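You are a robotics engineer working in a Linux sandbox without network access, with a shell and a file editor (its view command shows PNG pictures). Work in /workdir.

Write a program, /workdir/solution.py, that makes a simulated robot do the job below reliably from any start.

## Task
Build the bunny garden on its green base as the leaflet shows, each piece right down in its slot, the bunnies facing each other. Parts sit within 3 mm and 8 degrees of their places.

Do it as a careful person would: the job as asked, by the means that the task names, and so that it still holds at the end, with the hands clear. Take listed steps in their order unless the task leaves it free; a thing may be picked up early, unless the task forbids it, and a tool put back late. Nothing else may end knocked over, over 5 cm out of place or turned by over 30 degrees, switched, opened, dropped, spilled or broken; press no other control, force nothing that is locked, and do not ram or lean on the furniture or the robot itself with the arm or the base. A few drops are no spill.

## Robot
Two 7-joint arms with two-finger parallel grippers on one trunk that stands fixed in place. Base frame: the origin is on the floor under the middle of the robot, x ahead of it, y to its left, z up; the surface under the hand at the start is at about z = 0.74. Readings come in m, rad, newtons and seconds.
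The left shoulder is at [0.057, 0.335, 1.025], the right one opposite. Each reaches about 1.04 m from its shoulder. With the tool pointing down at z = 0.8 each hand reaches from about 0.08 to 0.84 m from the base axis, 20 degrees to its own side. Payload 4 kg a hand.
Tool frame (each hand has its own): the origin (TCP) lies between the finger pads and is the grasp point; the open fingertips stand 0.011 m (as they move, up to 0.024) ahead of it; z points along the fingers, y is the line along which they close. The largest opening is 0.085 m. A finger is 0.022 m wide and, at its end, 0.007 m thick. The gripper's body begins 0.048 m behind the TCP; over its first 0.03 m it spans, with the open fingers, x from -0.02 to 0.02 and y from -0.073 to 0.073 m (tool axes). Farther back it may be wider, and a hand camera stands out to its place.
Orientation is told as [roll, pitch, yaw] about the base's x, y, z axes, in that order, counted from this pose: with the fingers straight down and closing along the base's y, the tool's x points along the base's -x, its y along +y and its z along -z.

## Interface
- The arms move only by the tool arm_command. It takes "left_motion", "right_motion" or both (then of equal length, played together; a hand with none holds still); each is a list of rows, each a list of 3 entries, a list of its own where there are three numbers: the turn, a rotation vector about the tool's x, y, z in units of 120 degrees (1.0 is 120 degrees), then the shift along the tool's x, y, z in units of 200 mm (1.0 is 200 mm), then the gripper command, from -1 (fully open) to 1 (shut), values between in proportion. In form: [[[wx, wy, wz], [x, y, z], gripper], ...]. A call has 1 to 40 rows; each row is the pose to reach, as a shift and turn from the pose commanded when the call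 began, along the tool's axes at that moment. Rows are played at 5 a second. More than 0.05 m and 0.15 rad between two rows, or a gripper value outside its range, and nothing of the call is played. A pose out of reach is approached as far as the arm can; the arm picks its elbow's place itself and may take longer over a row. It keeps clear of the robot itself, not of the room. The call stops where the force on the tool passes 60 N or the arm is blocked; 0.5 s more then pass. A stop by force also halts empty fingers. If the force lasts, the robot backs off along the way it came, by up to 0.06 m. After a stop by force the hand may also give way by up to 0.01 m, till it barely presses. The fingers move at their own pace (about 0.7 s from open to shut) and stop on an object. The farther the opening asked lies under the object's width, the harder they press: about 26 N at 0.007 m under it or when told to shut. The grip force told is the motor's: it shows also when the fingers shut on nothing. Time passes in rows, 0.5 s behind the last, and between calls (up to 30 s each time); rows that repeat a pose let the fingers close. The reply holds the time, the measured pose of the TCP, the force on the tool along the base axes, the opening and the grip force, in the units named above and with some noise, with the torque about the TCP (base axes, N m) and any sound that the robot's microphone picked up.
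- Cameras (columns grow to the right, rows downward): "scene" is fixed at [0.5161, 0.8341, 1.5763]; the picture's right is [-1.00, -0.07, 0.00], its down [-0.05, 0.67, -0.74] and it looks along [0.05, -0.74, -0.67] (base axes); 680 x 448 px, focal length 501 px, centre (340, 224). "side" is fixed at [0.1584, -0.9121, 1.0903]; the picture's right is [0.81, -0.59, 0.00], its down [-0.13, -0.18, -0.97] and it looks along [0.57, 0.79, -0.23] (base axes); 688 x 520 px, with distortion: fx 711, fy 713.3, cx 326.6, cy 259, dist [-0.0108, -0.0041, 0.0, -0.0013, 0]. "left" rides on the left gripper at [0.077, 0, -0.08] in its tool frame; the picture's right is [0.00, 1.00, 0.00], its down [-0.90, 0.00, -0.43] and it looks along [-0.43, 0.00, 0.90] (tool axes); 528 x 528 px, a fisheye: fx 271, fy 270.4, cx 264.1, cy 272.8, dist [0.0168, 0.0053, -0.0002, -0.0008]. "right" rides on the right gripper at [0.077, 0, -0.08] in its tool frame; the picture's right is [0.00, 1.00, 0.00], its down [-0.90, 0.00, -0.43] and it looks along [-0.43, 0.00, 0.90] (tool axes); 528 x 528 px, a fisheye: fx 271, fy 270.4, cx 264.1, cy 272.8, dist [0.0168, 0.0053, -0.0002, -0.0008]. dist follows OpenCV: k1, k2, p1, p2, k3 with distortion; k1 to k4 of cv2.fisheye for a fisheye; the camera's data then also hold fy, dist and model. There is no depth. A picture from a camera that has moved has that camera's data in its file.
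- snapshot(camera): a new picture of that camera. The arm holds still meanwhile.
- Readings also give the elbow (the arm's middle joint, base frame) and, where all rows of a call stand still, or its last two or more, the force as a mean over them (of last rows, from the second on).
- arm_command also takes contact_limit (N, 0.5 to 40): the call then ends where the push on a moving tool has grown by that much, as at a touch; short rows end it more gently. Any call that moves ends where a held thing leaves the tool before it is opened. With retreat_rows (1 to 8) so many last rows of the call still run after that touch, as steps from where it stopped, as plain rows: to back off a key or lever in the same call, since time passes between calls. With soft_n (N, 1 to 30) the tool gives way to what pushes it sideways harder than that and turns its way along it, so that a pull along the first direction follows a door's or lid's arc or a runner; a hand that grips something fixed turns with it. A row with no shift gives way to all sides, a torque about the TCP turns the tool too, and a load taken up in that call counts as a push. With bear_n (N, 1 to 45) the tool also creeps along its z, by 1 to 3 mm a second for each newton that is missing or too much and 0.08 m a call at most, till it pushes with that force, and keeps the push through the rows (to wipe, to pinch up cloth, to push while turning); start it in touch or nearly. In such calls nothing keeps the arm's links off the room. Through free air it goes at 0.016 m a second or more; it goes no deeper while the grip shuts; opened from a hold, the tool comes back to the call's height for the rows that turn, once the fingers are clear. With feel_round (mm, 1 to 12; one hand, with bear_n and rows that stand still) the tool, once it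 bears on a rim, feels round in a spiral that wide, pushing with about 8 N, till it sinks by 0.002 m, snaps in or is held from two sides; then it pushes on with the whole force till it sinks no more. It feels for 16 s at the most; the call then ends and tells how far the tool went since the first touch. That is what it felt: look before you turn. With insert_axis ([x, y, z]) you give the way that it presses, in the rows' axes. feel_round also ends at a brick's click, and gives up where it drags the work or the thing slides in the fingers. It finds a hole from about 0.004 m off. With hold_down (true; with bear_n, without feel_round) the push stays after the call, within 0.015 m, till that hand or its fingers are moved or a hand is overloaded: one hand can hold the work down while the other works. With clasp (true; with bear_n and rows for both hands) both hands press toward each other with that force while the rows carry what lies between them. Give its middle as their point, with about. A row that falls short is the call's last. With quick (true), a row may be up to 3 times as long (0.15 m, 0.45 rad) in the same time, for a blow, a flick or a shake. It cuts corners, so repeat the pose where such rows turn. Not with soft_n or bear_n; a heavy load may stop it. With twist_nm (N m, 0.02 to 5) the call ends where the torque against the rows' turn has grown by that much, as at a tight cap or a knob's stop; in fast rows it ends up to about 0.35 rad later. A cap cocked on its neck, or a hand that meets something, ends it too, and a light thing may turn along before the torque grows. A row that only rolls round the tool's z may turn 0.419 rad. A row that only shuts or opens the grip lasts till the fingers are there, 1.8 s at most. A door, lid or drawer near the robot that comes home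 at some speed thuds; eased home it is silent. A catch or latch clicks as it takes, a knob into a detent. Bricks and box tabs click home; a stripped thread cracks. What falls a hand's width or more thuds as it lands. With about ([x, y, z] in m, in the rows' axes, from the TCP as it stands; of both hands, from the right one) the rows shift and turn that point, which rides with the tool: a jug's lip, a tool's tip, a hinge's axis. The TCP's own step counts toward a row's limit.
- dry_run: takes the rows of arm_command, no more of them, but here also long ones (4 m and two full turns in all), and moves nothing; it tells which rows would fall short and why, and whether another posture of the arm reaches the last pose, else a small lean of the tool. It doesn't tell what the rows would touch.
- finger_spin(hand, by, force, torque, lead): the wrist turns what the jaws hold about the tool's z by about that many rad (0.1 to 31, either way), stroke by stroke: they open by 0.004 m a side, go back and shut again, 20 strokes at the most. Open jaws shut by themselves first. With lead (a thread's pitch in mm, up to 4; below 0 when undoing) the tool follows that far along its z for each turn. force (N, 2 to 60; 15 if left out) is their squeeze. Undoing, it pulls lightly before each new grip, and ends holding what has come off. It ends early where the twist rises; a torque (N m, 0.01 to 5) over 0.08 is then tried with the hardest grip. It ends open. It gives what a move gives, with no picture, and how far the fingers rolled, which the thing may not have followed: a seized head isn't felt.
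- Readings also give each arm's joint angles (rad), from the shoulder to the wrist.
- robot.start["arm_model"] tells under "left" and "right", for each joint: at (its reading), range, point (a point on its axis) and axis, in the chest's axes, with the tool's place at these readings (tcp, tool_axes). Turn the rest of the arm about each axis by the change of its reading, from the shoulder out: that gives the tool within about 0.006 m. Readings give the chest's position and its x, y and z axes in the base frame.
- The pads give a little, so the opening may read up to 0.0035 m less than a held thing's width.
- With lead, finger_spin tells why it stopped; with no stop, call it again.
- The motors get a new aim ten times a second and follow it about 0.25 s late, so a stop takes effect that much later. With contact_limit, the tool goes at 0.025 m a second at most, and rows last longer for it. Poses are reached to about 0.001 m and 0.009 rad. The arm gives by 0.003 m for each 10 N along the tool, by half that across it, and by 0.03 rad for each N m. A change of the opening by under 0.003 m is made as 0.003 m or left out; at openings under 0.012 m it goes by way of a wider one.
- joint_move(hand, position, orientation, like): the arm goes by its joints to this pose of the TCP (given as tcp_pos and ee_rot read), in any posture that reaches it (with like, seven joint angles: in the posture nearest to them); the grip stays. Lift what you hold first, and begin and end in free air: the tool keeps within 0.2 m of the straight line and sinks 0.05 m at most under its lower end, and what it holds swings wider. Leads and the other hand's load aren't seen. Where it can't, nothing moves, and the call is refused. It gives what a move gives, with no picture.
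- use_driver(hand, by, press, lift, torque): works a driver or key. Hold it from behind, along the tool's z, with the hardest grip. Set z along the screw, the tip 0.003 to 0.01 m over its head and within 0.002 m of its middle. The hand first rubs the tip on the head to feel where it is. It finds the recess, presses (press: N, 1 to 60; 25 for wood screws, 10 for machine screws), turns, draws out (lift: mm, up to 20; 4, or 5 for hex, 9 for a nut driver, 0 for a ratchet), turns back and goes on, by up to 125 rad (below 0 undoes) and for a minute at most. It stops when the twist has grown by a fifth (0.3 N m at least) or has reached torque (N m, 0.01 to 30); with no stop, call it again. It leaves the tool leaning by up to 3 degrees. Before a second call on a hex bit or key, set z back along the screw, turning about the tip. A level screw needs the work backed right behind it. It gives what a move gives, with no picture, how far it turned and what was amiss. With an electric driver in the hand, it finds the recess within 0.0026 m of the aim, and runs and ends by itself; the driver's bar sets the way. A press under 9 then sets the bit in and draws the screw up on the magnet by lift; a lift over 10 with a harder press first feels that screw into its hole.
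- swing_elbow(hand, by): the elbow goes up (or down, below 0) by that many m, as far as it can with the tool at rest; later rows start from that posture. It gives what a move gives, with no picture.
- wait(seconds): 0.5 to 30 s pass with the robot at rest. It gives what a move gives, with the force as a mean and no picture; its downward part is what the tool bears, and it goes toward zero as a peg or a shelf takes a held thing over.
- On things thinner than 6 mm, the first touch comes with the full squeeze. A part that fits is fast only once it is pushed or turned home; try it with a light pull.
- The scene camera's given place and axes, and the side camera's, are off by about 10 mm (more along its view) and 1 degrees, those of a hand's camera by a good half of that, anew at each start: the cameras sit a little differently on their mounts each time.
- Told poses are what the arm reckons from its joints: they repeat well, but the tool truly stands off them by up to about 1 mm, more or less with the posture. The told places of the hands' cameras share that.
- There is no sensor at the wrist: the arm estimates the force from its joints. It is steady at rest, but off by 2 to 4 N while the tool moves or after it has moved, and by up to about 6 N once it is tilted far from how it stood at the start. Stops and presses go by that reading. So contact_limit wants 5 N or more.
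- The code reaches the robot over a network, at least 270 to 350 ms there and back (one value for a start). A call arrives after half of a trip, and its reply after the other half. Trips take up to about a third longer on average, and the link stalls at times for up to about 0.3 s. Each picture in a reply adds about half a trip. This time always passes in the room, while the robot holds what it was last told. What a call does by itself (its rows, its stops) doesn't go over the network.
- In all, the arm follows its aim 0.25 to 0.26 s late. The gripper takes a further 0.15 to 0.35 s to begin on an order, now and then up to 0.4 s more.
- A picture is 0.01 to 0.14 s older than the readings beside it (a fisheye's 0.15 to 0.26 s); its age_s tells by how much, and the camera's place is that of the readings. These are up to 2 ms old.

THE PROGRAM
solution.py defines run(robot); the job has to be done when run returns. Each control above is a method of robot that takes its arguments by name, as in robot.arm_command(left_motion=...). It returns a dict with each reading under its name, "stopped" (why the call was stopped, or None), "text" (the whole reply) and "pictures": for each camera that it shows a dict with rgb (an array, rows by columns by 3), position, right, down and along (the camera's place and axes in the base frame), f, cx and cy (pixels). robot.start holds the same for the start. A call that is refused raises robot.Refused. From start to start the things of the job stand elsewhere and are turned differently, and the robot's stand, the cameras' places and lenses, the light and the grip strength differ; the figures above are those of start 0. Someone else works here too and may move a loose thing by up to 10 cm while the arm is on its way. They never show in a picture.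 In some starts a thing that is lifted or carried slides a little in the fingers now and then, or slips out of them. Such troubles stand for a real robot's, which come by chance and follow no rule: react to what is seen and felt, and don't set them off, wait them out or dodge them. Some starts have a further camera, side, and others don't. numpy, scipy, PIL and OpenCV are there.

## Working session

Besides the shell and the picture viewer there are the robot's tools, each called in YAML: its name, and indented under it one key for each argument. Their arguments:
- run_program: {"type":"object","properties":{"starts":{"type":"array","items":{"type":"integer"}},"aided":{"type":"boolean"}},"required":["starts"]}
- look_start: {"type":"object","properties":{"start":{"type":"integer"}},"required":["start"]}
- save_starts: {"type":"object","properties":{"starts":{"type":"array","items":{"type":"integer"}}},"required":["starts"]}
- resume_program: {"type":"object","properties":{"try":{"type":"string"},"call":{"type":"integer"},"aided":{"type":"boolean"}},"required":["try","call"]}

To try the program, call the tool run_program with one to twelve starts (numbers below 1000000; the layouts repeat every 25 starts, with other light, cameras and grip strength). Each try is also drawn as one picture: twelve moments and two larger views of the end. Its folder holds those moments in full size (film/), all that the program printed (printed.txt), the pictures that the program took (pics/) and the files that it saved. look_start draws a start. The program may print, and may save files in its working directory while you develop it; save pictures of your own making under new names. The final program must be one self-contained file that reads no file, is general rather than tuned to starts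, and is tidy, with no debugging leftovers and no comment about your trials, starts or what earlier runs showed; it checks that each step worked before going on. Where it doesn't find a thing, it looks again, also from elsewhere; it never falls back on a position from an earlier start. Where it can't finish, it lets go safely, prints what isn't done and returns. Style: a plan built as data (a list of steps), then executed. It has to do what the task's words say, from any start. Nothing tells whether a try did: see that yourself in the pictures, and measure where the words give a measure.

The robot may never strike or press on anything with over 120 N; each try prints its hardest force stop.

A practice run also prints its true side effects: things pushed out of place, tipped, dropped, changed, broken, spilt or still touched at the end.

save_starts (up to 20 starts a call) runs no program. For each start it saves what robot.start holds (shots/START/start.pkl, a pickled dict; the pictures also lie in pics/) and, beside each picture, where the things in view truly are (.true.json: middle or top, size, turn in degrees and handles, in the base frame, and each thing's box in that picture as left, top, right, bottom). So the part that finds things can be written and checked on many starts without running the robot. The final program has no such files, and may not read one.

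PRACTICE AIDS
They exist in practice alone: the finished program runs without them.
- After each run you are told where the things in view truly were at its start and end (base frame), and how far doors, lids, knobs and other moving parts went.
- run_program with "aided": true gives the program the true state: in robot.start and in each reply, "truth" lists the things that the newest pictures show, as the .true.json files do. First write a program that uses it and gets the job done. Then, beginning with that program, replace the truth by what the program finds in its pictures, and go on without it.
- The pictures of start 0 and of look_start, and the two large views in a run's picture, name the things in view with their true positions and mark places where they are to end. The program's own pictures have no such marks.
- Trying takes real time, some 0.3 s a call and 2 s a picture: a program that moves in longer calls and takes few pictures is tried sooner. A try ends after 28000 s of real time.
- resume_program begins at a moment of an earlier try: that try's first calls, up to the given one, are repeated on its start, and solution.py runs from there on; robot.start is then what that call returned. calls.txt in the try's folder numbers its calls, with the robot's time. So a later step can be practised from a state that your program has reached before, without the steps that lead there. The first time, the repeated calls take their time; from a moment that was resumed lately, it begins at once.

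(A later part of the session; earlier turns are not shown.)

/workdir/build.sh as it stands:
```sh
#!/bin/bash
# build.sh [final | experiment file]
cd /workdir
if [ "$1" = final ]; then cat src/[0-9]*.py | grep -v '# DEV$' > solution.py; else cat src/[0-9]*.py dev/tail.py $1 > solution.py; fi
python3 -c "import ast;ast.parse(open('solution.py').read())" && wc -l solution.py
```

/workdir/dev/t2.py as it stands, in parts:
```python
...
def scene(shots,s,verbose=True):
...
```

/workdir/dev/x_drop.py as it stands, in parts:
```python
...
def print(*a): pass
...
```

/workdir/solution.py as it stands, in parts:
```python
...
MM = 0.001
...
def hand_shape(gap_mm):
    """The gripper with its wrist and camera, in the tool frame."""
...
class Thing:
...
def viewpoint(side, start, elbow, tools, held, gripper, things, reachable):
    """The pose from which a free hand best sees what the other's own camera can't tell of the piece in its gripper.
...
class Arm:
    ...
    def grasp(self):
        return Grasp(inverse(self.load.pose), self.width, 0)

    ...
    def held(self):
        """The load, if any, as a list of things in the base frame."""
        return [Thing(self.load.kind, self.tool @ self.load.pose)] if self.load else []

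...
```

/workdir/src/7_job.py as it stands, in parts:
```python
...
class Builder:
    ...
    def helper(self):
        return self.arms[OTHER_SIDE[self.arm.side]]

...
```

```bash
cd /workdir && sed -n 1755,2200p solution.py
```

```text
    fixtures = [thing for thing in things if thing.kind in FIXTURES[1:]]
    excess = hardship(base.pose, seats, open_seats, fixtures, np.inf)
    order, best, limit = sorted(open_seats, key=lambda index: -excess[index]), None, excess.sum() - 2
    shifts = [(-0.04, 0), (-0.03, -0.025), (-0.03, 0.025), (-0.02, 0), (0, -0.03), (0, 0.03), (0, 0)]
    for turn, shift in product((0, -10, 10, -20, 20), shifts):
        goal = flat_pose(*origin[:2, 3] + shift, base.pose[2, 3], yaw_of(origin) + turn * DEG)
        haul = plan_haul(base, goal, things) if limit > 0 else None
        total = hardship(goal, seats, order, fixtures, limit).sum() if haul else np.inf
        if total < limit:
            best, limit = haul, total - 0.6
    return best


# ---------------------------------------------------------------- a second view

CAMERA, BEST_SIGHT = np.array([0.077, 0, -0.08]), unit(np.array([-0.27, 0, 1]))


def skeleton(side, tool, elbow=None):
    """Points along an arm from its shoulder to its hand; the last five begin at the wrist."""
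    wrist = wrist_of(tool)
    elbow = wrist - FOREARM * forearm_of(side, wrist) if elbow is None else elbow
    return np.vstack([np.linspace(shoulder_of(side), elbow, 8), np.linspace(elbow, wrist, 7),
                      np.linspace(wrist, carry(tool, -0.1 * Z), 5)])


def viewpoint(side, start, elbow, tools, held, gripper, things, reachable):
    """The pose from which a free hand best sees what the other's own camera can't tell of the piece in its gripper.

    It keeps clear of the other arm, which has its elbow at the given point and its tool at any of the given poses.
    """
    own, options = unit(held.middle - carry(gripper.pose, CAMERA)), []
    headings = np.arange(-30, 151, 15) * DEG * -SIDES[side]
    for heading, distance, lean, roll in product(headings, (0.17, 0.22, 0.28), (15, 30, 45), range(-120, 181, 60)):
        position = held.middle - distance * np.array([np.cos(heading), np.sin(heading), 0])
        view = raised(side, leaning_tool(position, heading, lean * DEG, roll * DEG))
        sight = held.middle - carry(view, CAMERA)
        aside = np.arccos(unit(sight) @ view[:3, :3] @ BEST_SIGHT)
        slant = (unit(sight) @ own) ** 2 if held.kind in ROUND + BUNNIES else -abs(unit(sight * (X + Y)) @ gripper.pose[:3, 1])
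        options.append((0.5 * strain(side, view) + 8 * aside ** 2 + 12 * np.linalg.norm(sight) + 6 * slant
                        + 20 * (unit(sight)[2] + 0.55) ** 2, view))
    hand, obstacles, best, least = hand_shape(85), Obstacles(things), None, np.inf
    busy = cKDTree(np.vstack([skeleton(OTHER_SIDE[side], tool, joint) for tool in tools for joint in (None, elbow)]))
    points = carry(held.pose, held.shape.cloud[::len(held.shape.cloud) // 60])
    for cost, view in sorted(options, key=lambda option: option[0]):
        if cost >= least:
            break
        cost += 8 * np.mean(cast(carry(view, CAMERA), points, [*things, gripper])[0] > 0)
        path = [crossing(side, start, view, None)(share) for share in (0.6, 0.8, 1)] if cost < least else []
        if path and all(busy.query(skeleton(side, step))[0].min() > 0.17
                        and all(hand.nearest(carry(inverse(tool) @ step, hand.wires), 0.04) > 0.03 for tool in tools)
                        for step in path):
            cost += obstacles.cost(path, 0.085)
            best, least = (view, cost - 0.2) if cost < least and reachable(view) else (best, least)
    return best


# ---------------------------------------------------------------- the arms

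TOUCH, GUARD = 6.0, 10.0
HOME_POSTURE = [-0.4, 0.1, 0.0, 1.8, 0.0, 1.25, 0.35]


class Mishap(Exception):
    """Something did not go as planned."""


class Doubt(Mishap):
    """A thing is not seen where it is thought to be."""


class Arm:
    """One arm with its gripper and camera; aim is the pose last commanded, load a thing in the tool frame."""

    def __init__(self, robot, side):
        self.robot, self.side, self.reading = robot, side, robot.start
        self.aim, self.opening = self.tool, OPEN
        self.tool_in_camera = inverse(told_camera(robot.start['pictures'][side])) @ self.tool
        self.mount, self.load, self.width = np.eye(4), None, 0.0
        self.home = leaning_tool((0.42, 0.47 * SIDES[side], 1.03), 0, 0)

    @property
    def tool(self):
        rotation = Rotation.from_euler('xyz', self.reading[f'{self.side}_ee_rot']).as_matrix()
        return pose(self.reading[f'{self.side}_tcp_pos'], rotation @ np.diag([-1.0, 1, -1]))

    @property
    def gap(self):
        return self.reading[f'{self.side}_finger_gap']

    @property
    def joints(self):
        return np.array(self.reading[f'{self.side}_joint angles'])

    @property
    def elbow(self):
        return np.array(self.reading[f'{self.side}_elbow'])

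    @property
    def at_home(self):
        return apart(self.aim, self.home)[0] < 0.02

    @property
    def grasp(self):
        return Grasp(inverse(self.load.pose), self.width, 0)

    @property
    def held(self):
        """The load, if any, as a list of things in the base frame."""
        return [Thing(self.load.kind, self.tool @ self.load.pose)] if self.load else []

    def rows(self, poses):
        steps = [inverse(self.aim) @ tool for tool in poses]
        grip = float(np.clip(1 - 2 * self.opening / OPEN, -1, 1))
        return {f'{self.side}_motion': [[(spin_of(step[:3, :3]) / (120 * DEG)).tolist(), (step[:3, 3] / 0.2).tolist(), grip]
                                        for step in steps]}

    def command(self, control, **arguments):
        try:
            self.reading = control(**arguments)
        except self.robot.Refused as refusal:
            raise Mishap(f'the robot refused a move: {refusal}') from refusal
        if self.load and (abs(self.gap - self.width) > 4 * MM or 'left the tool' in (self.reading['stopped'] or '')):
            load, self.load, self.aim = self.load, None, self.tool
            self.grip(SHUT)
            self.load, self.width = load if self.gap > 1.5 * MM else None, self.gap
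            raise Mishap(f'the {load.kind} {"turned in" if self.load else "slipped out of"} the fingers')

    def play(self, poses, **options):
        """Moves through the poses, and tells whether the last was reached."""
        poses = [step for ends in zip([self.aim, *poses], poses) for step in sampled(partial(blend, *ends), 0.048, 0.145)]
        for first in range(0, len(poses), 40):
            part = poses[first:first + 40]
            self.command(self.robot.arm_command, **self.rows(part), **options)
            distance, angle = apart(self.tool, part[-1])
            if self.reading['stopped'] or distance > 5 * MM or angle > 3 * DEG:
                self.aim = self.tool
                return False
            self.aim = part[-1]
        return True

    def aim_for(self, target):
        """The pose to command so that the measured pose comes to the target."""
        return target @ inverse(self.tool) @ self.aim

    def line(self, target, step=0.012, **options):
        start, end = self.aim, self.aim_for(target)
        return self.play(sampled(lambda share: within_reach(self.side, blend(start, end, share), 0.733), step, 0.07), **options)

    def settle(self, target, points):
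        """Comes to a near pose from above, anew till these points in the tool frame stand where they should."""
        for _ in range(4):
            end = self.aim_for(target)
            above = turned(shifted(end, 3 * MM * Z), DEG * Z, end[:3, 3])
            if not self.play(sampled(partial(blend, self.aim, above), 0.008, 0.07) + [end, end]):
                raise Mishap('a hand met something on its way down')
            errors = carry(self.tool, points) - carry(target, points)
            if np.hypot(errors[:, 0], errors[:, 1]).max() < 0.65 * MM:
                break

    def rise(self):
        if lowest_point(self.aim, self.load) < TRAVEL_Z - 3 * MM:
            self.line(raised(self.side, self.tool, self.load), 0.022)

    def unwind(self):
        """Goes home by the joints, into the posture that the planning counts on."""
        if self.tool[2, 3] < 0.95:
            self.line(within_reach(self.side, shifted(self.tool, (0.98 - self.tool[2, 3]) * Z)), 0.022)
        self.command(self.robot.joint_move, hand=self.side, position=self.home[:3, 3].tolist(), orientation=[0, 0, np.pi],
                     like=HOME_POSTURE)
        self.aim = self.tool

    def way_to(self, target):
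        end = raised(self.side, target, self.load)
        return sampled(crossing(self.side, self.aim, end, self.load), 0.045, 0.14) + [end]

    def can_travel(self, target):
        with suppress(self.robot.Refused):
            return 'fall short' not in self.robot.dry_run(**self.rows(self.way_to(target)[-40:]))['text']
        return False

    def travel(self, target, opening=None):
        """Goes up and across to over the target; by way of home if the arm falls short or its wrist bends backward."""
        self.rise()
        self.opening = self.opening if opening is None else opening
        if not (self.play(self.way_to(target)) or self.play(self.way_to(target))) or self.joints[5] < -0.7:
            self.play(self.way_to(self.home))
            self.unwind()
            if not self.play(self.way_to(target)):
                raise Mishap('an arm could not go its way')

    def carry_over(self, target, things, extra=0.0):
        """Takes the load to over the target, no higher than the things on the way ask for."""
        way = low_way(self.side, self.aim, target, self.load, things, extra)
        if not self.play(sampled(partial(blend, self.aim, way[0]), 0.02, 0.07) + way[1:]):
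            self.travel(target)

    def lower(self, target):
        """Comes down among the things, feeling for any touch."""
        if not (self.line(target, 0.005, contact_limit=GUARD) or self.line(target, 0.005, contact_limit=TOUCH)):
            raise Mishap('a hand met something on its way down')

    def grip(self, opening):
        self.opening = opening
        self.play([self.aim] * 2)

    def park(self):
        if not self.at_home:
            self.travel(self.home)
            if np.abs(self.joints - HOME_POSTURE).max() > 0.8:
                self.unwind()

    def look(self):
        picture = self.robot.snapshot(camera=self.side)['pictures'][self.side]
        return Shot(picture, told_camera(picture) @ self.tool_in_camera, self.gap, self.mount)


# ---------------------------------------------------------------- the job

@dataclass(eq=False)
class Step:
    """A piece to be set into its seat, a pose in the frame of the base; with no seat, the one near a point is set aside."""
    name: str
    kind: str
    seat: np.ndarray
    near: np.ndarray = None


def aside(piece):
    return Step(f'setting the {piece.kind} aside', piece.kind, None, piece.middle)


def seat(x, y, yaw=0, height=0):
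    return flat_pose(x * MM, y * MM, BASE_HEIGHT - SLOT_DEPTH + height * MM, yaw * DEG)


def make_plan():
    """The steps of the leaflet in their order."""
    steps = [Step('door wall', 'door', seat(-58, 1)), Step('window wall', 'window', seat(-58, 47)),
             Step('roof', 'roof', seat(-58, 24, height=80)),
             Step('green tree', 'green tree', seat(62, 25)), Step('pink tree', 'pink tree', seat(62, 25, 90)),
             Step('egg', 'egg', seat(6, 21)),
             Step('black bunny', 'black bunny', seat(-50, -30, 180)), Step('beige bunny', 'beige bunny', seat(68, -55))]
    fences = {'back left': (-55, 75), 'back right': (55, 75), 'left': (-116, 11, 90), 'right': (116, 11, 90)}
    steps += [Step(f'{where} fence', 'fence', seat(*place)) for where, place in fences.items()]
    return steps + [Step(f'carrot {k + 1}', 'carrot', seat(x, -65)) for k, x in enumerate((-90, -57, -24, 9))]


# TCP, heading, lean and roll of the left hand's views; the right hand's are their mirror image.
SURVEY = [((0.62, 0.44, 0.96), 0, 15, 0), ((0.54, 0.27, 0.96), 0, 22, 0), ((0.64, 0.17, 0.96), -15, 15, 60),
          ((0.62, 0.06, 0.92), -30, 12, 90), ((0.57, -0.02, 0.92), -30, 15, 0), ((0.60, 0.02, 0.92), -30, 12, -90),
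          ((0.62, 0.27, 0.97), 0, 15, -70)]
SURVEY_SHIFTS = [(0, 0, 0), (0.03, 0.08, -0.01), (-0.07, -0.05, 0.03)]
# Shift toward the camera's side, lean and roll of the views around a point.
AROUND = [(0.05, 10, -85), (0.04, 8, 0), (-0.17, 18, 0), (0.05, 10, 85)]
# Offsets (mm, in the piece's frame) that are tried in turn when a piece lands on the rim of its slot.
NUDGES = np.vstack([np.zeros((2, 2)), circle(0, 0, 0.9, 4)[[0, 2, 1, 3]], circle(0, 0, 1.7, 8)[[0, 4, 2, 6, 1, 5, 3, 7]]])
MOST_MOVES, MOST_LOOKS, MOST_SURVEYS = 12, 70, 9


class Builder:
    """Carries out the steps with both arms."""

    def __init__(self, robot, plan):
        self.plan, self.arms = plan, {side: Arm(robot, side) for side in SIDES}
        self.scene = Scene([(step.kind, step.seat) for step in plan])
        self.arm, self.surveys, self.calibrated = self.arms['right'], 0, set()
        self.step, self.errands, self.moves, self.bad_grip = None, [], Counter(), False
        self.unsure, self.focus, self.trusted = True, None, []
        self.base_origin = self.base_approved = None

    @property
    def helper(self):
        return self.arms[OTHER_SIDE[self.arm.side]]

    def park(self, arm):
        """Sends an arm home; if its way is blocked, the other one goes up first, or at worst home as well."""
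        other = self.arms[OTHER_SIDE[arm.side]]
        if not arm.at_home and not arm.can_travel(arm.home):
            other.rise()
        try:
            arm.park()
        except Mishap:
            other.park()
            arm.park()

    def use(self, side):
        """Takes the other arm out of the way."""
        self.park(self.arms[OTHER_SIDE[side]])
        self.arm = self.arms[side]
        return self.arm

    # ------------------------------------------------------------ looking

    def survey(self):
        """Looks over the whole table with both hands, each time from other places."""
        shots, shift = [], SURVEY_SHIFTS[self.surveys % len(SURVEY_SHIFTS)]
        self.surveys += 1
        for side, sign in SIDES.items():
            arm, own = self.use(side), []
            for position, heading, lean, roll in SURVEY:
                view = leaning_tool(np.add(position, shift) * (1, sign, 1), sign * heading * DEG, lean * DEG, sign * roll * DEG)
                arm.travel(view, OPEN)
                own.append(arm.look())
            mount = None if side in self.calibrated else calibrate(own)
            if mount is not None:
                arm.mount = mount
                self.calibrated.add(side)
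            shots += own if side in self.calibrated else []
        if shots:
            self.scene.update(shots)
        self.scene.mirages.clear()

    def look_around(self, point):
        """Looks at a point from four sides."""
        side = self.arm.side if self.arm.load or point[1] * SIDES[self.arm.side] > -0.08 else 'left' if point[1] > 0 else 'right'
        arm, shots, way = self.use(side), [], point - shoulder_of(side)
        for offset, lean, roll in AROUND[::1 if wrist_angles(side, arm.aim)[1] < 0 else -1]:
            view = leaning_tool(np.r_[point[:2], TRAVEL_Z + 0.02], np.arctan2(way[1], way[0]), lean * DEG, roll * DEG)
            view = shifted(view, offset * view[:3, 0] * (X + Y))
            view[0, 3] = np.clip(view[0, 3], 0.58 if arm.load else 0.5, 0.72)
            arm.travel(view, None if arm.load else OPEN)
            shots.append(arm.look())
        self.scene.update(shots)

    def take_stock(self):
        """Looks again where something went wrong, and with empty hands farther afield while anything is lacking."""
        if self.focus is not None:
            self.look_around(self.focus)
        self.focus = None
        for _ in SURVEY_SHIFTS:
            if self.wants_survey() and not self.arm.load:
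                self.survey()
        if len(self.calibrated) < 2 or not self.scene.one('base'):
            raise Mishap('the base cannot be made out')
        self.unsure = False

    def wants_survey(self):
        lacking = any(self.scene.lacking(kind) for kind in COUNTS if kind not in FIXTURES[1:])
        return self.surveys < MOST_SURVEYS and (lacking or len(self.calibrated) < 2)

    def question(self, things):
        """Has these things looked at anew, unless that was just done."""
        things = [thing for thing in things if thing not in self.trusted]
        if things:
            self.focus, self.trusted = things[0].middle, self.trusted + things
            raise Doubt(f'the {things[0].kind} is not where it was')

    def checked_look(self):
        """A picture that shows everything where it is thought to be."""
        shot = self.arm.look()
        self.question(self.scene.doubted(shot, self.arm.held))
        return shot

    # ------------------------------------------------------------ planning

    def seated(self, step, within=3.2 * MM, turned_by=6 * DEG):
        """The piece that sits in a step's seat as it should."""
        base = self.scene.one('base')
        for piece in self.scene.all(step.kind) if base else ():
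            distance, angle = error_from(base.pose @ step.seat, piece)
            if distance < within and angle < turned_by:
                return piece
        return None

    def undone(self):
        return [step for step in self.plan if not self.seated(step)]

    def on_base(self, kind):
        return [piece for piece in self.scene.all(kind) if over_base(piece.middle, self.scene.things)]

    def next_step(self):
        """The first step that isn't done and may still be tried, unless a piece has to be set aside first."""
        self.errands = [errand for errand in self.errands if self.moves[errand.name] < MOST_MOVES and self.candidates(errand)]
        undone = self.undone()
        for step in self.errands + undone:
            riders = [aside(rider) for kind, lower in RIDES_ON.items() if step.kind in lower for rider in self.on_base(kind)]
            unsupported = step in undone and any(other.kind in RIDES_ON.get(step.kind, ()) for other in undone)
            if not unsupported and all(self.moves[task.name] < MOST_MOVES for task in [*riders, step]):
                return riders[0] if riders else step
        return None

    def candidates(self, step):
        """The pieces that a step may take; one that is astray on the base goes first."""
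        if step.seat is None:
            return [piece for piece in self.scene.all(step.kind) if np.linalg.norm(piece.middle - step.near) < 0.015]
        free = [piece for piece in self.scene.all(step.kind) if all(self.seated(other) is not piece for other in self.plan)]
        return [piece for piece in self.on_base(step.kind) if piece in free] or free

    def destinations(self, step, piece):
        """Lists of goals for a piece: its seat, places where it can stand meanwhile, and places where it can lie."""
        kind, others = step.kind, self.scene.without(piece)
        goals = [] if step.seat is None else seat_goals(kind, self.scene.one('base').pose @ step.seat)
        yield goals
        rests = resting_places(kind, others, self.scene.area)
        upright = by_way_of(kind, rests, goals, others) if goals else [(rest, 0) for rest in rests]
        yield upright
        lying = kind not in FLAT and tilt_of(piece.pose) > 30 * DEG
        rests = resting_places(kind, others, self.scene.area, piece.pose[:3, :3]) if lying else []
        yield upright + [(rest, DETOUR + cost / 2) for rest, cost in by_way_of(kind, rests, goals + upright, others)]

    def relay(self, step, piece):
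        """The planner for passing a piece from hand to hand; at worst it goes to any place where it can stand."""
        others = self.scene.without(piece)
        goals = list(chain(*self.destinations(step, piece)))
        goals += [(rest, 2 * EASY) for rest in resting_places(step.kind, others, self.scene.area)]
        spots = free_spots(others, self.scene.area, 3)
        if not goals or not spots:
            raise Mishap(f'there is no room for the {step.kind}')
        return Relay(step.kind, goals, others, spots)

    def choose_transfer(self, step):
        """The next move of a piece for a step, and the goals that it is made for."""
        best, limit, pieces = None, HOPELESS, self.candidates(step)
        if not pieces:
            raise Mishap(f'no {step.kind} was found')
        for stage, lists in enumerate(zip(*[self.destinations(step, piece) for piece in pieces])):
            grasps = grasps_of(step.kind) + (spare_grasps_of(step.kind) if stage == 2 and step.kind not in FLAT else [])
            for piece, goals in zip(pieces, lists):
                transfer = plan_transfer(piece, grasps, goals, self.scene.things, limit)
                if transfer:
                    best, limit = (transfer, goals), transfer.cost - 0.2
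            if limit < EASY * (1 + 1.3 * stage):
                break
        if best is None and step.seat is not None:
            self.check_room(step, pieces[0])
        for piece in pieces:
            transfer = None if best else self.relay(step, piece).pick(piece)
            best = (transfer, []) if transfer else best
        if best is None:
            piece, others = pieces[0], self.scene.without(pieces[0])
            hindering = in_the_way(piece, others, [other for other in others if other.kind not in FIXTURES], False)
            self.focus, self.errands = piece.middle, [aside(other) for other in hindering + [piece] if hindering]
            raise Mishap(f'no way was found to take the {step.kind}')
        return best

    def check_room(self, step, piece):
        """If no hand can get at a step's seat, it is looked at anew, and pieces of later steps have to make way."""
        goal, others = Thing(step.kind, self.scene.one('base').pose @ step.seat), self.scene.without(piece)
        drops = Ends(step.kind, seat_goals(step.kind, goal.pose), others, True)
        if not cheapest(drops, grasps_of(step.kind), HOPELESS, HOPELESS):
            earlier = [self.seated(other) for other in self.plan[:self.plan.index(step)]]
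            movable = [other for other in others if other.kind not in FIXTURES and other not in earlier]
            self.focus, self.errands = goal.middle, [aside(other) for other in in_the_way(goal, others, movable, True)]
            raise Mishap(f'the hand has no room at the seat of the {step.kind}')
```

```bash
cd /workdir && sed -n 2200,2545p solution.py
```

```text
    def choose_drop(self, step, goals):
        """Where and how the hand is to leave its piece; None if the other hand has to take it."""
        arm = self.arm
        for options in () if by_edges(step.kind, arm.grasp) else chain([goals], islice(self.destinations(step, *arm.held), 2)):
            drop = plan_drop(arm.side, arm.grasp, step.kind, options, self.scene.things)
            if drop:
                return drop
        return None

    # ------------------------------------------------------------ moving pieces

    def close_in(self, arm, transfer, prior, hiders=()):
        """From just outside a thing: looks at it once more, moves in and grips it."""
        piece, pick, outside = transfer.piece, transfer.pick, arm.tool
        fit = refine(piece, [arm.look()], [*self.scene.things, *hiders], prior)
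        shift = Thing(piece.kind, fit.pose).middle - piece.middle
        turn = spin_of(fit.pose[:3, :3] @ piece.pose[:3, :3].T)
        self.question([piece] if fit.support < FOUND and fit.length > 60 and not hiders else [])
        if np.linalg.norm(shift) > 5 * MM or np.linalg.norm(turn) > 10 * DEG:
            raise Mishap(f'the {piece.kind} is not where it was')
        if not hiders:
            level = tilt_of(piece.pose) < 4 * DEG or by_edges(piece.kind, transfer.grasp)
            shift, turn = shift * (X + Y), turn * Z if level else turn
        tool = shifted(turned(pick.tool, turn, piece.middle), shift - by_edges(piece.kind, transfer.grasp) * 0.8 * MM * Z)
        arm.line(shifted(tool, 0.7 * STAND_OFF * pick.away))
        arm.line(tool, 0.003, contact_limit=TOUCH)
        missed = apart(arm.tool, tool)[0] > 3 * MM
        if not missed:
            arm.grip(SHUT)
            missed = not -4 * MM < arm.gap - transfer.grasp.width < 2.5 * MM
        if arm.gap < MM:
            self.scene.dismiss(piece)
        if missed:
            arm.grip(pick.opening)
            arm.line(outside, 0.008)
            raise Mishap(f'the fingers did not get hold of the {piece.kind}')

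    def take_hold(self, transfer):
        arm, piece, pick = self.use(transfer.side), transfer.piece, transfer.pick
        self.focus = piece.middle
        outside = within_reach(arm.side, shifted(pick.tool, STAND_OFF * pick.away))
        arm.travel(outside, pick.opening)
        self.checked_look()
        arm.lower(outside)
        standing = belief((1.5, 1.5, 0.5), (1, 1, 1 if piece.kind in FLAT else 4))
        self.close_in(arm, transfer, standing if tilt_of(piece.pose) < 4 * DEG else belief((2, 2, 0.5), (2, 2, 4)))

    def pick(self, transfer):
        self.take_hold(transfer)
        arm, piece, pick = self.arm, transfer.piece, transfer.pick
        self.scene.things.remove(piece)
        self.scene.held = piece.kind
        arm.load, arm.width = Thing(piece.kind, inverse(pick.tool) @ pick.place), transfer.grasp.width
        in_slot = piece.kind in FLAT and tilt_of(pick.place) < 15 * DEG
        arm.line(shifted(arm.tool, 0.02 * (pick.place[:3, 2] if in_slot else Z)), 0.006)

    def hand_over(self, relay):
        """Has the other hand take the piece in the air, with a grasp that can set it down."""
        giver, taker, held = self.arm, self.helper, self.arm.grasp
        meeting = relay.meeting(giver.side, held)
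        if not meeting:
            raise Mishap(f'no way was found to set the {relay.kind} down')
        _, place, grasp = meeting
        self.park(taker)
        giver.travel(place @ held.tool)
        self.see_load([giver.look()])
        if self.has_slid(held):
            return
        piece, = giver.held
        tool = piece.pose @ grasp.tool
        pick = Contact(piece.pose, tool, grasp.width + 2 * HANDOVER_MARGIN, -tool[:3, 2], 0)
        try:
            taker.travel(shifted(tool, 3 * STAND_OFF * pick.away), pick.opening)
            taker.lower(shifted(tool, STAND_OFF * pick.away))
            self.close_in(taker, Transfer(taker.side, piece, grasp, pick), belief(1.5, 2), [giver.look().hand])
        except Mishap:
            taker.line(shifted(taker.tool, 2 * STAND_OFF * pick.away))
            raise
        taker.load, taker.width, giver.load, self.arm = Thing(relay.kind, inverse(grasp.tool)), grasp.width, None, taker
        giver.grip(held.width + 2 * HANDOVER_MARGIN)
        giver.line(giver.tool @ pose(-2 * STAND_OFF * Z))
        self.park(giver)

    def place_base(self):
        """Slides the base a little if a seat is out of reach, and tells whether it lay well already."""
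        base, scene = self.scene.one('base'), self.scene
        if self.base_origin is None:
            self.base_origin = base.pose
        elif np.all(np.array(apart(base.pose, self.base_approved)) < (8 * MM, 4 * DEG)):
            return True
        haul = ease_base(base, self.base_origin, scene.seats, [self.plan.index(step) for step in self.undone()], scene.things)
        self.base_approved = haul.drop.place if haul else base.pose
        if haul:
            self.take_hold(haul)
            self.arm.line(self.arm.tool @ inverse(haul.pick.tool) @ haul.drop.tool, 0.004, contact_limit=2 * GUARD)
            scene.move_board(base, self.arm.tool @ inverse(haul.grasp.tool))
            self.arm.grip(haul.drop.opening)
            self.arm.rise()
            self.unsure = True
        return not haul

    def call_helper(self, tool, held):
        """Brings the free hand to where it sees a piece that the other holds with this pose of its tool."""
        arm, helper = self.arm, self.helper
        gripper = Thing('hand', held.pose @ arm.grasp.tool, hand_shape(round(arm.width / MM)))
        view = viewpoint(helper.side, helper.aim, arm.elbow, [tool, arm.tool], held, gripper, self.scene.things, helper.can_travel)
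        if view is not None:
            with suppress(Mishap):
                helper.travel(view, OPEN)

    def both_looks(self, board):
        """A picture from each hand, set right by the board."""
        arm, shots = self.arm, [self.arm.look(), self.helper.look()]
        if board and not self.scene.align(board, shots, [shots[0].hand] + arm.held):
            raise Doubt(f'the {board.kind} is not where it was')
        return shots

    def see_load(self, shots):
        """The held piece's pose in the tool frame; the arm notes how it has slid."""
        arm = self.arm
        fit = fit_in_hand(arm.load, shots, self.scene.things)
        if fit.support < GONE / 2 and fit.length > 150:
            raise Mishap(f'the {arm.load.kind} does not lie in the fingers as it should')
        if fit.support < GONE:
            return arm.load.pose
        seen = inverse(shots[0].tool) @ fit.pose
        change = seen @ inverse(arm.load.pose)
        slid = pose(change[:3, 3] * (X + Z), spin(spin_of(change[:3, :3]) * Y)) @ arm.load.pose
        arm.load.pose = seen if arm.load.kind in ROUND else slid
        return seen

    def has_slid(self, grasp):
        return np.any(np.array(apart(grasp.tool, self.arm.grasp.tool)) > (4 * MM, 5 * DEG))

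    def guide_offset(self, kind, shots, hiders):
        """How far the tops of the pieces on which this kind rides stand off their places."""
        offsets = []
        for guide in self.scene.all(*RIDES_ON[kind]):
            slot, fit = self.scene.slot_under(guide), fit_in_slot(guide, shots, self.scene.things + hiders)
            if slot is None or fit.length > 100 and (fit.support < GONE or apart(slot, fit.pose)[1] > 6 * DEG):
                raise Mishap(f'the {guide.kind} does not stand as it should')
            offsets.append((fit.pose - slot)[:3] @ (0, 0, 1.7 * guide.shape.middle[2], 1) * (X + Y))
        return np.mean(offsets, axis=0)

    def insert(self, place, board, grasp):
        """Lowers the piece through each gate over a slot, lined up by sight; false if it needs a new plan."""
        arm, kind = self.arm, self.arm.load.kind
        slot, corners = inverse(board.pose) @ place, SHAPES[kind].corners
        gates = GATES[kind] if board.kind == 'base' else (HOLE_DEPTH,)
        foot = np.array([(0, y, 0) for y in (-0.02, 0.02)]) if kind == 'roof' else corners[corners[:, 2] < 2 * MM]
        tries = dict.fromkeys(gates, 0)
        while max(tries.values()) < len(NUDGES):
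            shots = self.both_looks(board)
            load, place = self.see_load(shots), board.pose @ slot
            held, up = Thing(kind, shots[0].tool @ load), place[:3, 2]
            heights = carry(inverse(place) @ held.pose, foot)[:, 2] - foot[:, 2]
            tool = place @ inverse(load)
            rise = fingers_rise(tool, arm.width, self.scene.things)
            if heights.max() < min(rise + 3 * MM, gates[-1] - 1.2 * MM):
                return True
            if self.has_slid(grasp):
                return False
            gate = next((gate for gate in gates if heights.max() > gate - 3 * MM), gates[-1])
            if kind == 'roof' or gate > SLOT_DEPTH:
                tool = shifted(tool, self.guide_offset(kind, shots, [held, shots[0].hand]))
            tool = arm.tool @ inverse(shots[0].tool) @ shifted(tool, place[:3, :2] @ NUDGES[tries[gate]] * MM)
            tries[gate] += 1
            if heights.min() < gate + 2 * MM:
                arm.line(shifted(arm.tool, (gate + 4 * MM - heights.min()) * up), 0.004)
            arm.settle(shifted(tool, (gate + 3 * MM) * up), carry(load, foot))
            end = next((lower + 8 * MM for lower in gates if lower < gate), max(rise - 1.3 * MM, 0))
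            arm.line(shifted(tool, max(gate - 10 * MM, end) * up), 0.0013, contact_limit=TOUCH)
            if end + 2.5 * MM < (arm.tool - tool)[:3, 3] @ up < gate - 1.8 * MM:
                arm.line(shifted(tool, end * up), 0.003 if gate > SLOT_DEPTH else 0.0013, contact_limit=TOUCH)
        raise Mishap(f'the {kind} does not go into its slot')

    def set_down(self, place, grasp):
        """Lowers the piece onto a level top; false if it needs a new plan."""
        arm = self.arm
        self.see_load(self.both_looks(None))
        if self.has_slid(grasp):
            return False
        tool = place @ arm.grasp.tool
        tool = shifted(tool, fingers_rise(tool, arm.width, self.scene.things) * Z)
        arm.line(shifted(tool, 5 * MM * Z), 0.006)
        arm.line(tool, 0.0013, contact_limit=TOUCH)
        return True

    def bring(self, drop, board):
        """Carries the piece to its place and lowers it; false if it needs a new plan."""
        arm, kind, grasp = self.arm, self.arm.load.kind, self.arm.grasp
        self.park(self.helper)
        arm.carry_over(drop.tool, self.scene.things)
        self.focus = Thing(kind, drop.place).middle
        self.checked_look()
        hover = (GATES[kind][0] if board and board.kind == 'base' else SLOT_DEPTH) + 14 * MM
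        tool = within_reach(arm.side, shifted(drop.place @ grasp.tool, hover * (drop.place[:3, 2] if board else Z)))
        self.call_helper(tool, Thing(kind, shifted(drop.place, hover / 2 * Z)))
        self.see_load(self.both_looks(None))
        if self.has_slid(grasp):
            return False
        arm.lower(tool)
        return self.insert(drop.place, board, grasp) if board else self.set_down(drop.place, grasp)

    def press_down(self, piece, place, sides):
        """Presses a bunny, which the fingers can't lower all the way, down into its pocket."""
        others = self.scene.without(piece)
        press = plan_press(place, others, {side: self.arms[side].aim for side in sides})
        if press:
            side, tool = press
            arm = self.arm if len(sides) == 1 else self.use(side)
            outside = within_reach(side, shifted(tool, 1.3 * STAND_OFF * Z))
            arm.travel(outside, PRESS_GAP + 8 * MM)
            arm.lower(outside)
            if arm.line(shifted(tool, 12 * MM * Z), 0.004, contact_limit=TOUCH):
                arm.grip(PRESS_GAP)
                arm.line(shifted(tool, -MM * Z), 0.0013, contact_limit=GUARD)
                arm.line(shifted(arm.tool, 3 * MM * Z))
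                arm.grip(PRESS_GAP + 8 * MM)
            arm.line(outside, 0.008)
            arm.rise()

    def let_go(self, drop, board):
        """Opens the fingers, draws back and checks that the piece stays as it was put."""
        arm, scene = self.arm, self.scene
        piece, = arm.held
        piece.pose = scene.slot_under(piece, 0.02) if board else drop.place
        scene.things.append(piece)
        arm.load = scene.held = None
        arm.grip(drop.opening)
        arm.line(shifted(arm.tool, STAND_OFF * drop.away), 0.007)
        arm.rise()
        if board and piece.kind in BUNNIES:
            self.press_down(piece, piece.pose, [arm.side])
        shots = self.both_looks(board)
        others = scene.without(piece) + [shots[0].hand]
        fit = fit_placed(piece, shots, others) if board else best_fit(piece.kind, [piece.pose], shots, others)
        distance, angle = apart(fit.pose, piece.pose)
        self.park(self.helper)
        if fit.support < FOUND or board and (distance > 2.5 * MM or angle > 4.5 * DEG):
            raise Mishap(f'the {piece.kind} may not stand as it should')
        piece.pose, self.focus = fit.pose, None

    def put(self, step, goals):
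        for _ in range(6):
            drop, board = self.choose_drop(step, goals), None
            if drop is None:
                relay = self.relay(step, *self.arm.held)
                self.hand_over(relay)
                goals = relay.goals
                continue
            if self.scene.slot_under(Thing(step.kind, drop.place)) is not None:
                board = min(self.scene.all('base', 'rack'), key=lambda board: apart(board.pose, drop.place)[0])
            if self.bring(drop, board):
                return self.let_go(drop, board)
        raise Mishap(f'the {step.kind} keeps sliding in the fingers')

    def press_again(self, step):
        """Presses a bunny that is caught in its pocket, every other time, and tells whether it did."""
        piece = step.kind in BUNNIES and step.seat is not None and self.seated(step, 8 * MM, 18 * DEG)
        if not piece or self.moves[step.name] % 2:
            return False
        self.unsure, self.focus = True, piece.middle
        self.press_down(piece, self.scene.one('base').pose @ step.seat, SIDES)
        return True

    def advance(self, step):
        """Brings a step's piece one move nearer to its seat; the last piece is followed by a look at the whole."""
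        goals = []
        if not self.arm.load:
            if not self.place_base() or self.press_again(step):
                return
            transfer, goals = self.choose_transfer(step)
            self.pick(transfer)
        self.put(step, goals)
        self.unsure, self.trusted = self.wants_survey(), []
        if not self.undone():
            self.unsure, self.focus = True, self.scene.one('base').middle

    def lay_down(self):
        """Leaves the piece in the hand on a free spot, upright if it may be, and has it looked for there."""
        arm, scene, kind = self.arm, self.scene, self.arm.load.kind
        rests = [(rest, 0) for rest in resting_places(kind, scene.things, scene.area, np.eye(3))]
        drop = None if by_edges(kind, arm.grasp) else plan_drop(arm.side, arm.grasp, kind, rests, scene.things)
        spots = free_spots(scene.things, scene.area, 4) or [np.r_[arm.tool[:2, 3], TABLE_Z]]
        tools = [leaning_tool(spot, 0, 0) for spot in spots]
        tools = [shifted(tool, (tool[2, 3] + MM - lowest_point(tool, arm.load)) * Z) for tool in tools]
        tool = drop.tool if drop else min(tools, key=partial(strain, arm.side))
        self.park(self.helper)
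        arm.carry_over(tool, scene.things, STAND_OFF)
        if arm.line(shifted(tool, 8 * MM * Z), 0.004, contact_limit=TOUCH):
            arm.line(tool, 0.0013, contact_limit=TOUCH)
        scene.things += arm.held
        arm.load = scene.held = None
        self.unsure, self.focus = True, tool[:3, 3]
        arm.grip(min(arm.width + 16 * MM, OPEN))
        arm.line(shifted(arm.tool, STAND_OFF * (drop.away if drop else Z)), 0.007)

    # ------------------------------------------------------------ the whole job

    def attempt(self, name, action):
        """Runs an action; after a mishap the table has to be looked at anew, mostly with empty hands."""
        self.moves[name] += 1
        try:
            action()
        except Mishap as mishap:
            print(f'{name}: {mishap}')
            self.unsure, self.bad_grip = True, not isinstance(mishap, Doubt)
            if self.scene.held and not self.arm.load:
                self.focus, self.scene.held = self.arm.tool[:3, 3], None

    def next_action(self):
        """The name of what is to be done now, and how."""
        if self.arm.load and self.unsure and self.bad_grip:
            return 'laying a piece down', self.lay_down
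        if self.unsure:
            return 'looking', self.take_stock
        if not self.arm.load:
            self.step = self.next_step()
        return self.step.name, partial(self.advance, self.step)

    def build(self):
        """Works through the steps, and goes back to any that came undone."""
        for arm in [*self.arms.values()] * 2:
            if not arm.at_home:
                self.attempt('getting ready', arm.unwind)
        while self.unsure or self.arm.load or self.next_step():
            name, action = self.next_action()
            if self.moves[name] >= MOST_LOOKS:
                break
            self.attempt(name, action)

    def finish(self):
        if self.arm.load:
            self.attempt('letting go', self.lay_down)
        for arm in self.arms.values():
            self.attempt('clearing the hands', partial(self.park, arm))


def run(robot):
    builder = Builder(robot, make_plan())
    builder.build()
    builder.finish()
    left = builder.undone()
    print('Not done: ' + ', '.join(step.name for step in left) if left else 'The bunny garden is built.')
```

```bash
cd /workdir && awk 'length>130{print FILENAME": "FNR": "length}' solution.py; grep -n "open(\|truth\|DEV\|imwrite\|pickle" solution.py; grep -n "print(" solution.py; grep -n "view = viewpoint" src/*.py
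```

```text
solution.py: 2306: 131
2507:            print(f'{name}: {mishap}')
2545:    print('Not done: ' + ', '.join(step.name for step in left) if left else 'The bunny garden is built.')
src/7_job.py:344:        view = viewpoint(helper.side, helper.aim, arm.elbow, [tool, arm.tool], held, gripper, self.scene.things, helper.can_travel)
```

```bash
cd /workdir && python - <<'E'
p='src/7_job.py'; s=open(p).read()
a="""        arm, helper = self.arm, self.helper
        gripper = Thing('hand', held.pose @ arm.grasp.tool, hand_shape(round(arm.width / MM)))
        view = viewpoint(helper.side, helper.aim, arm.elbow, [tool, arm.tool], held, gripper, self.scene.things, helper.can_travel)
"""
b="""        arm, helper, things = self.arm, self.helper, self.scene.things
        gripper = Thing('hand', held.pose @ arm.grasp.tool, hand_shape(round(arm.width / MM)))
        view = viewpoint(helper.side, helper.aim, arm.elbow, [tool, arm.tool], held, gripper, things, helper.can_travel)
"""
assert s.count(a)==1
open(p,'w').write(s.replace(a,b))
E
./build.sh final; python -c "import solution; print('ok')"; awk 'length>130' solution.py | wc -l; md5sum solution.py; cp solution.py /tmp/solution_final_a.py; df -h /workdir | tail -1; ls runs | tail -8
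```

```text
2545 solution.py
ok
0
816619cfd221f88bf76aa0c4b5e63016  solution.py
/dev/vda        252G  8.8G   73G  11% /
023_start73
024_start59
025_start59
026_start59
027_start59
027_start67
027_start69
027_start71
```

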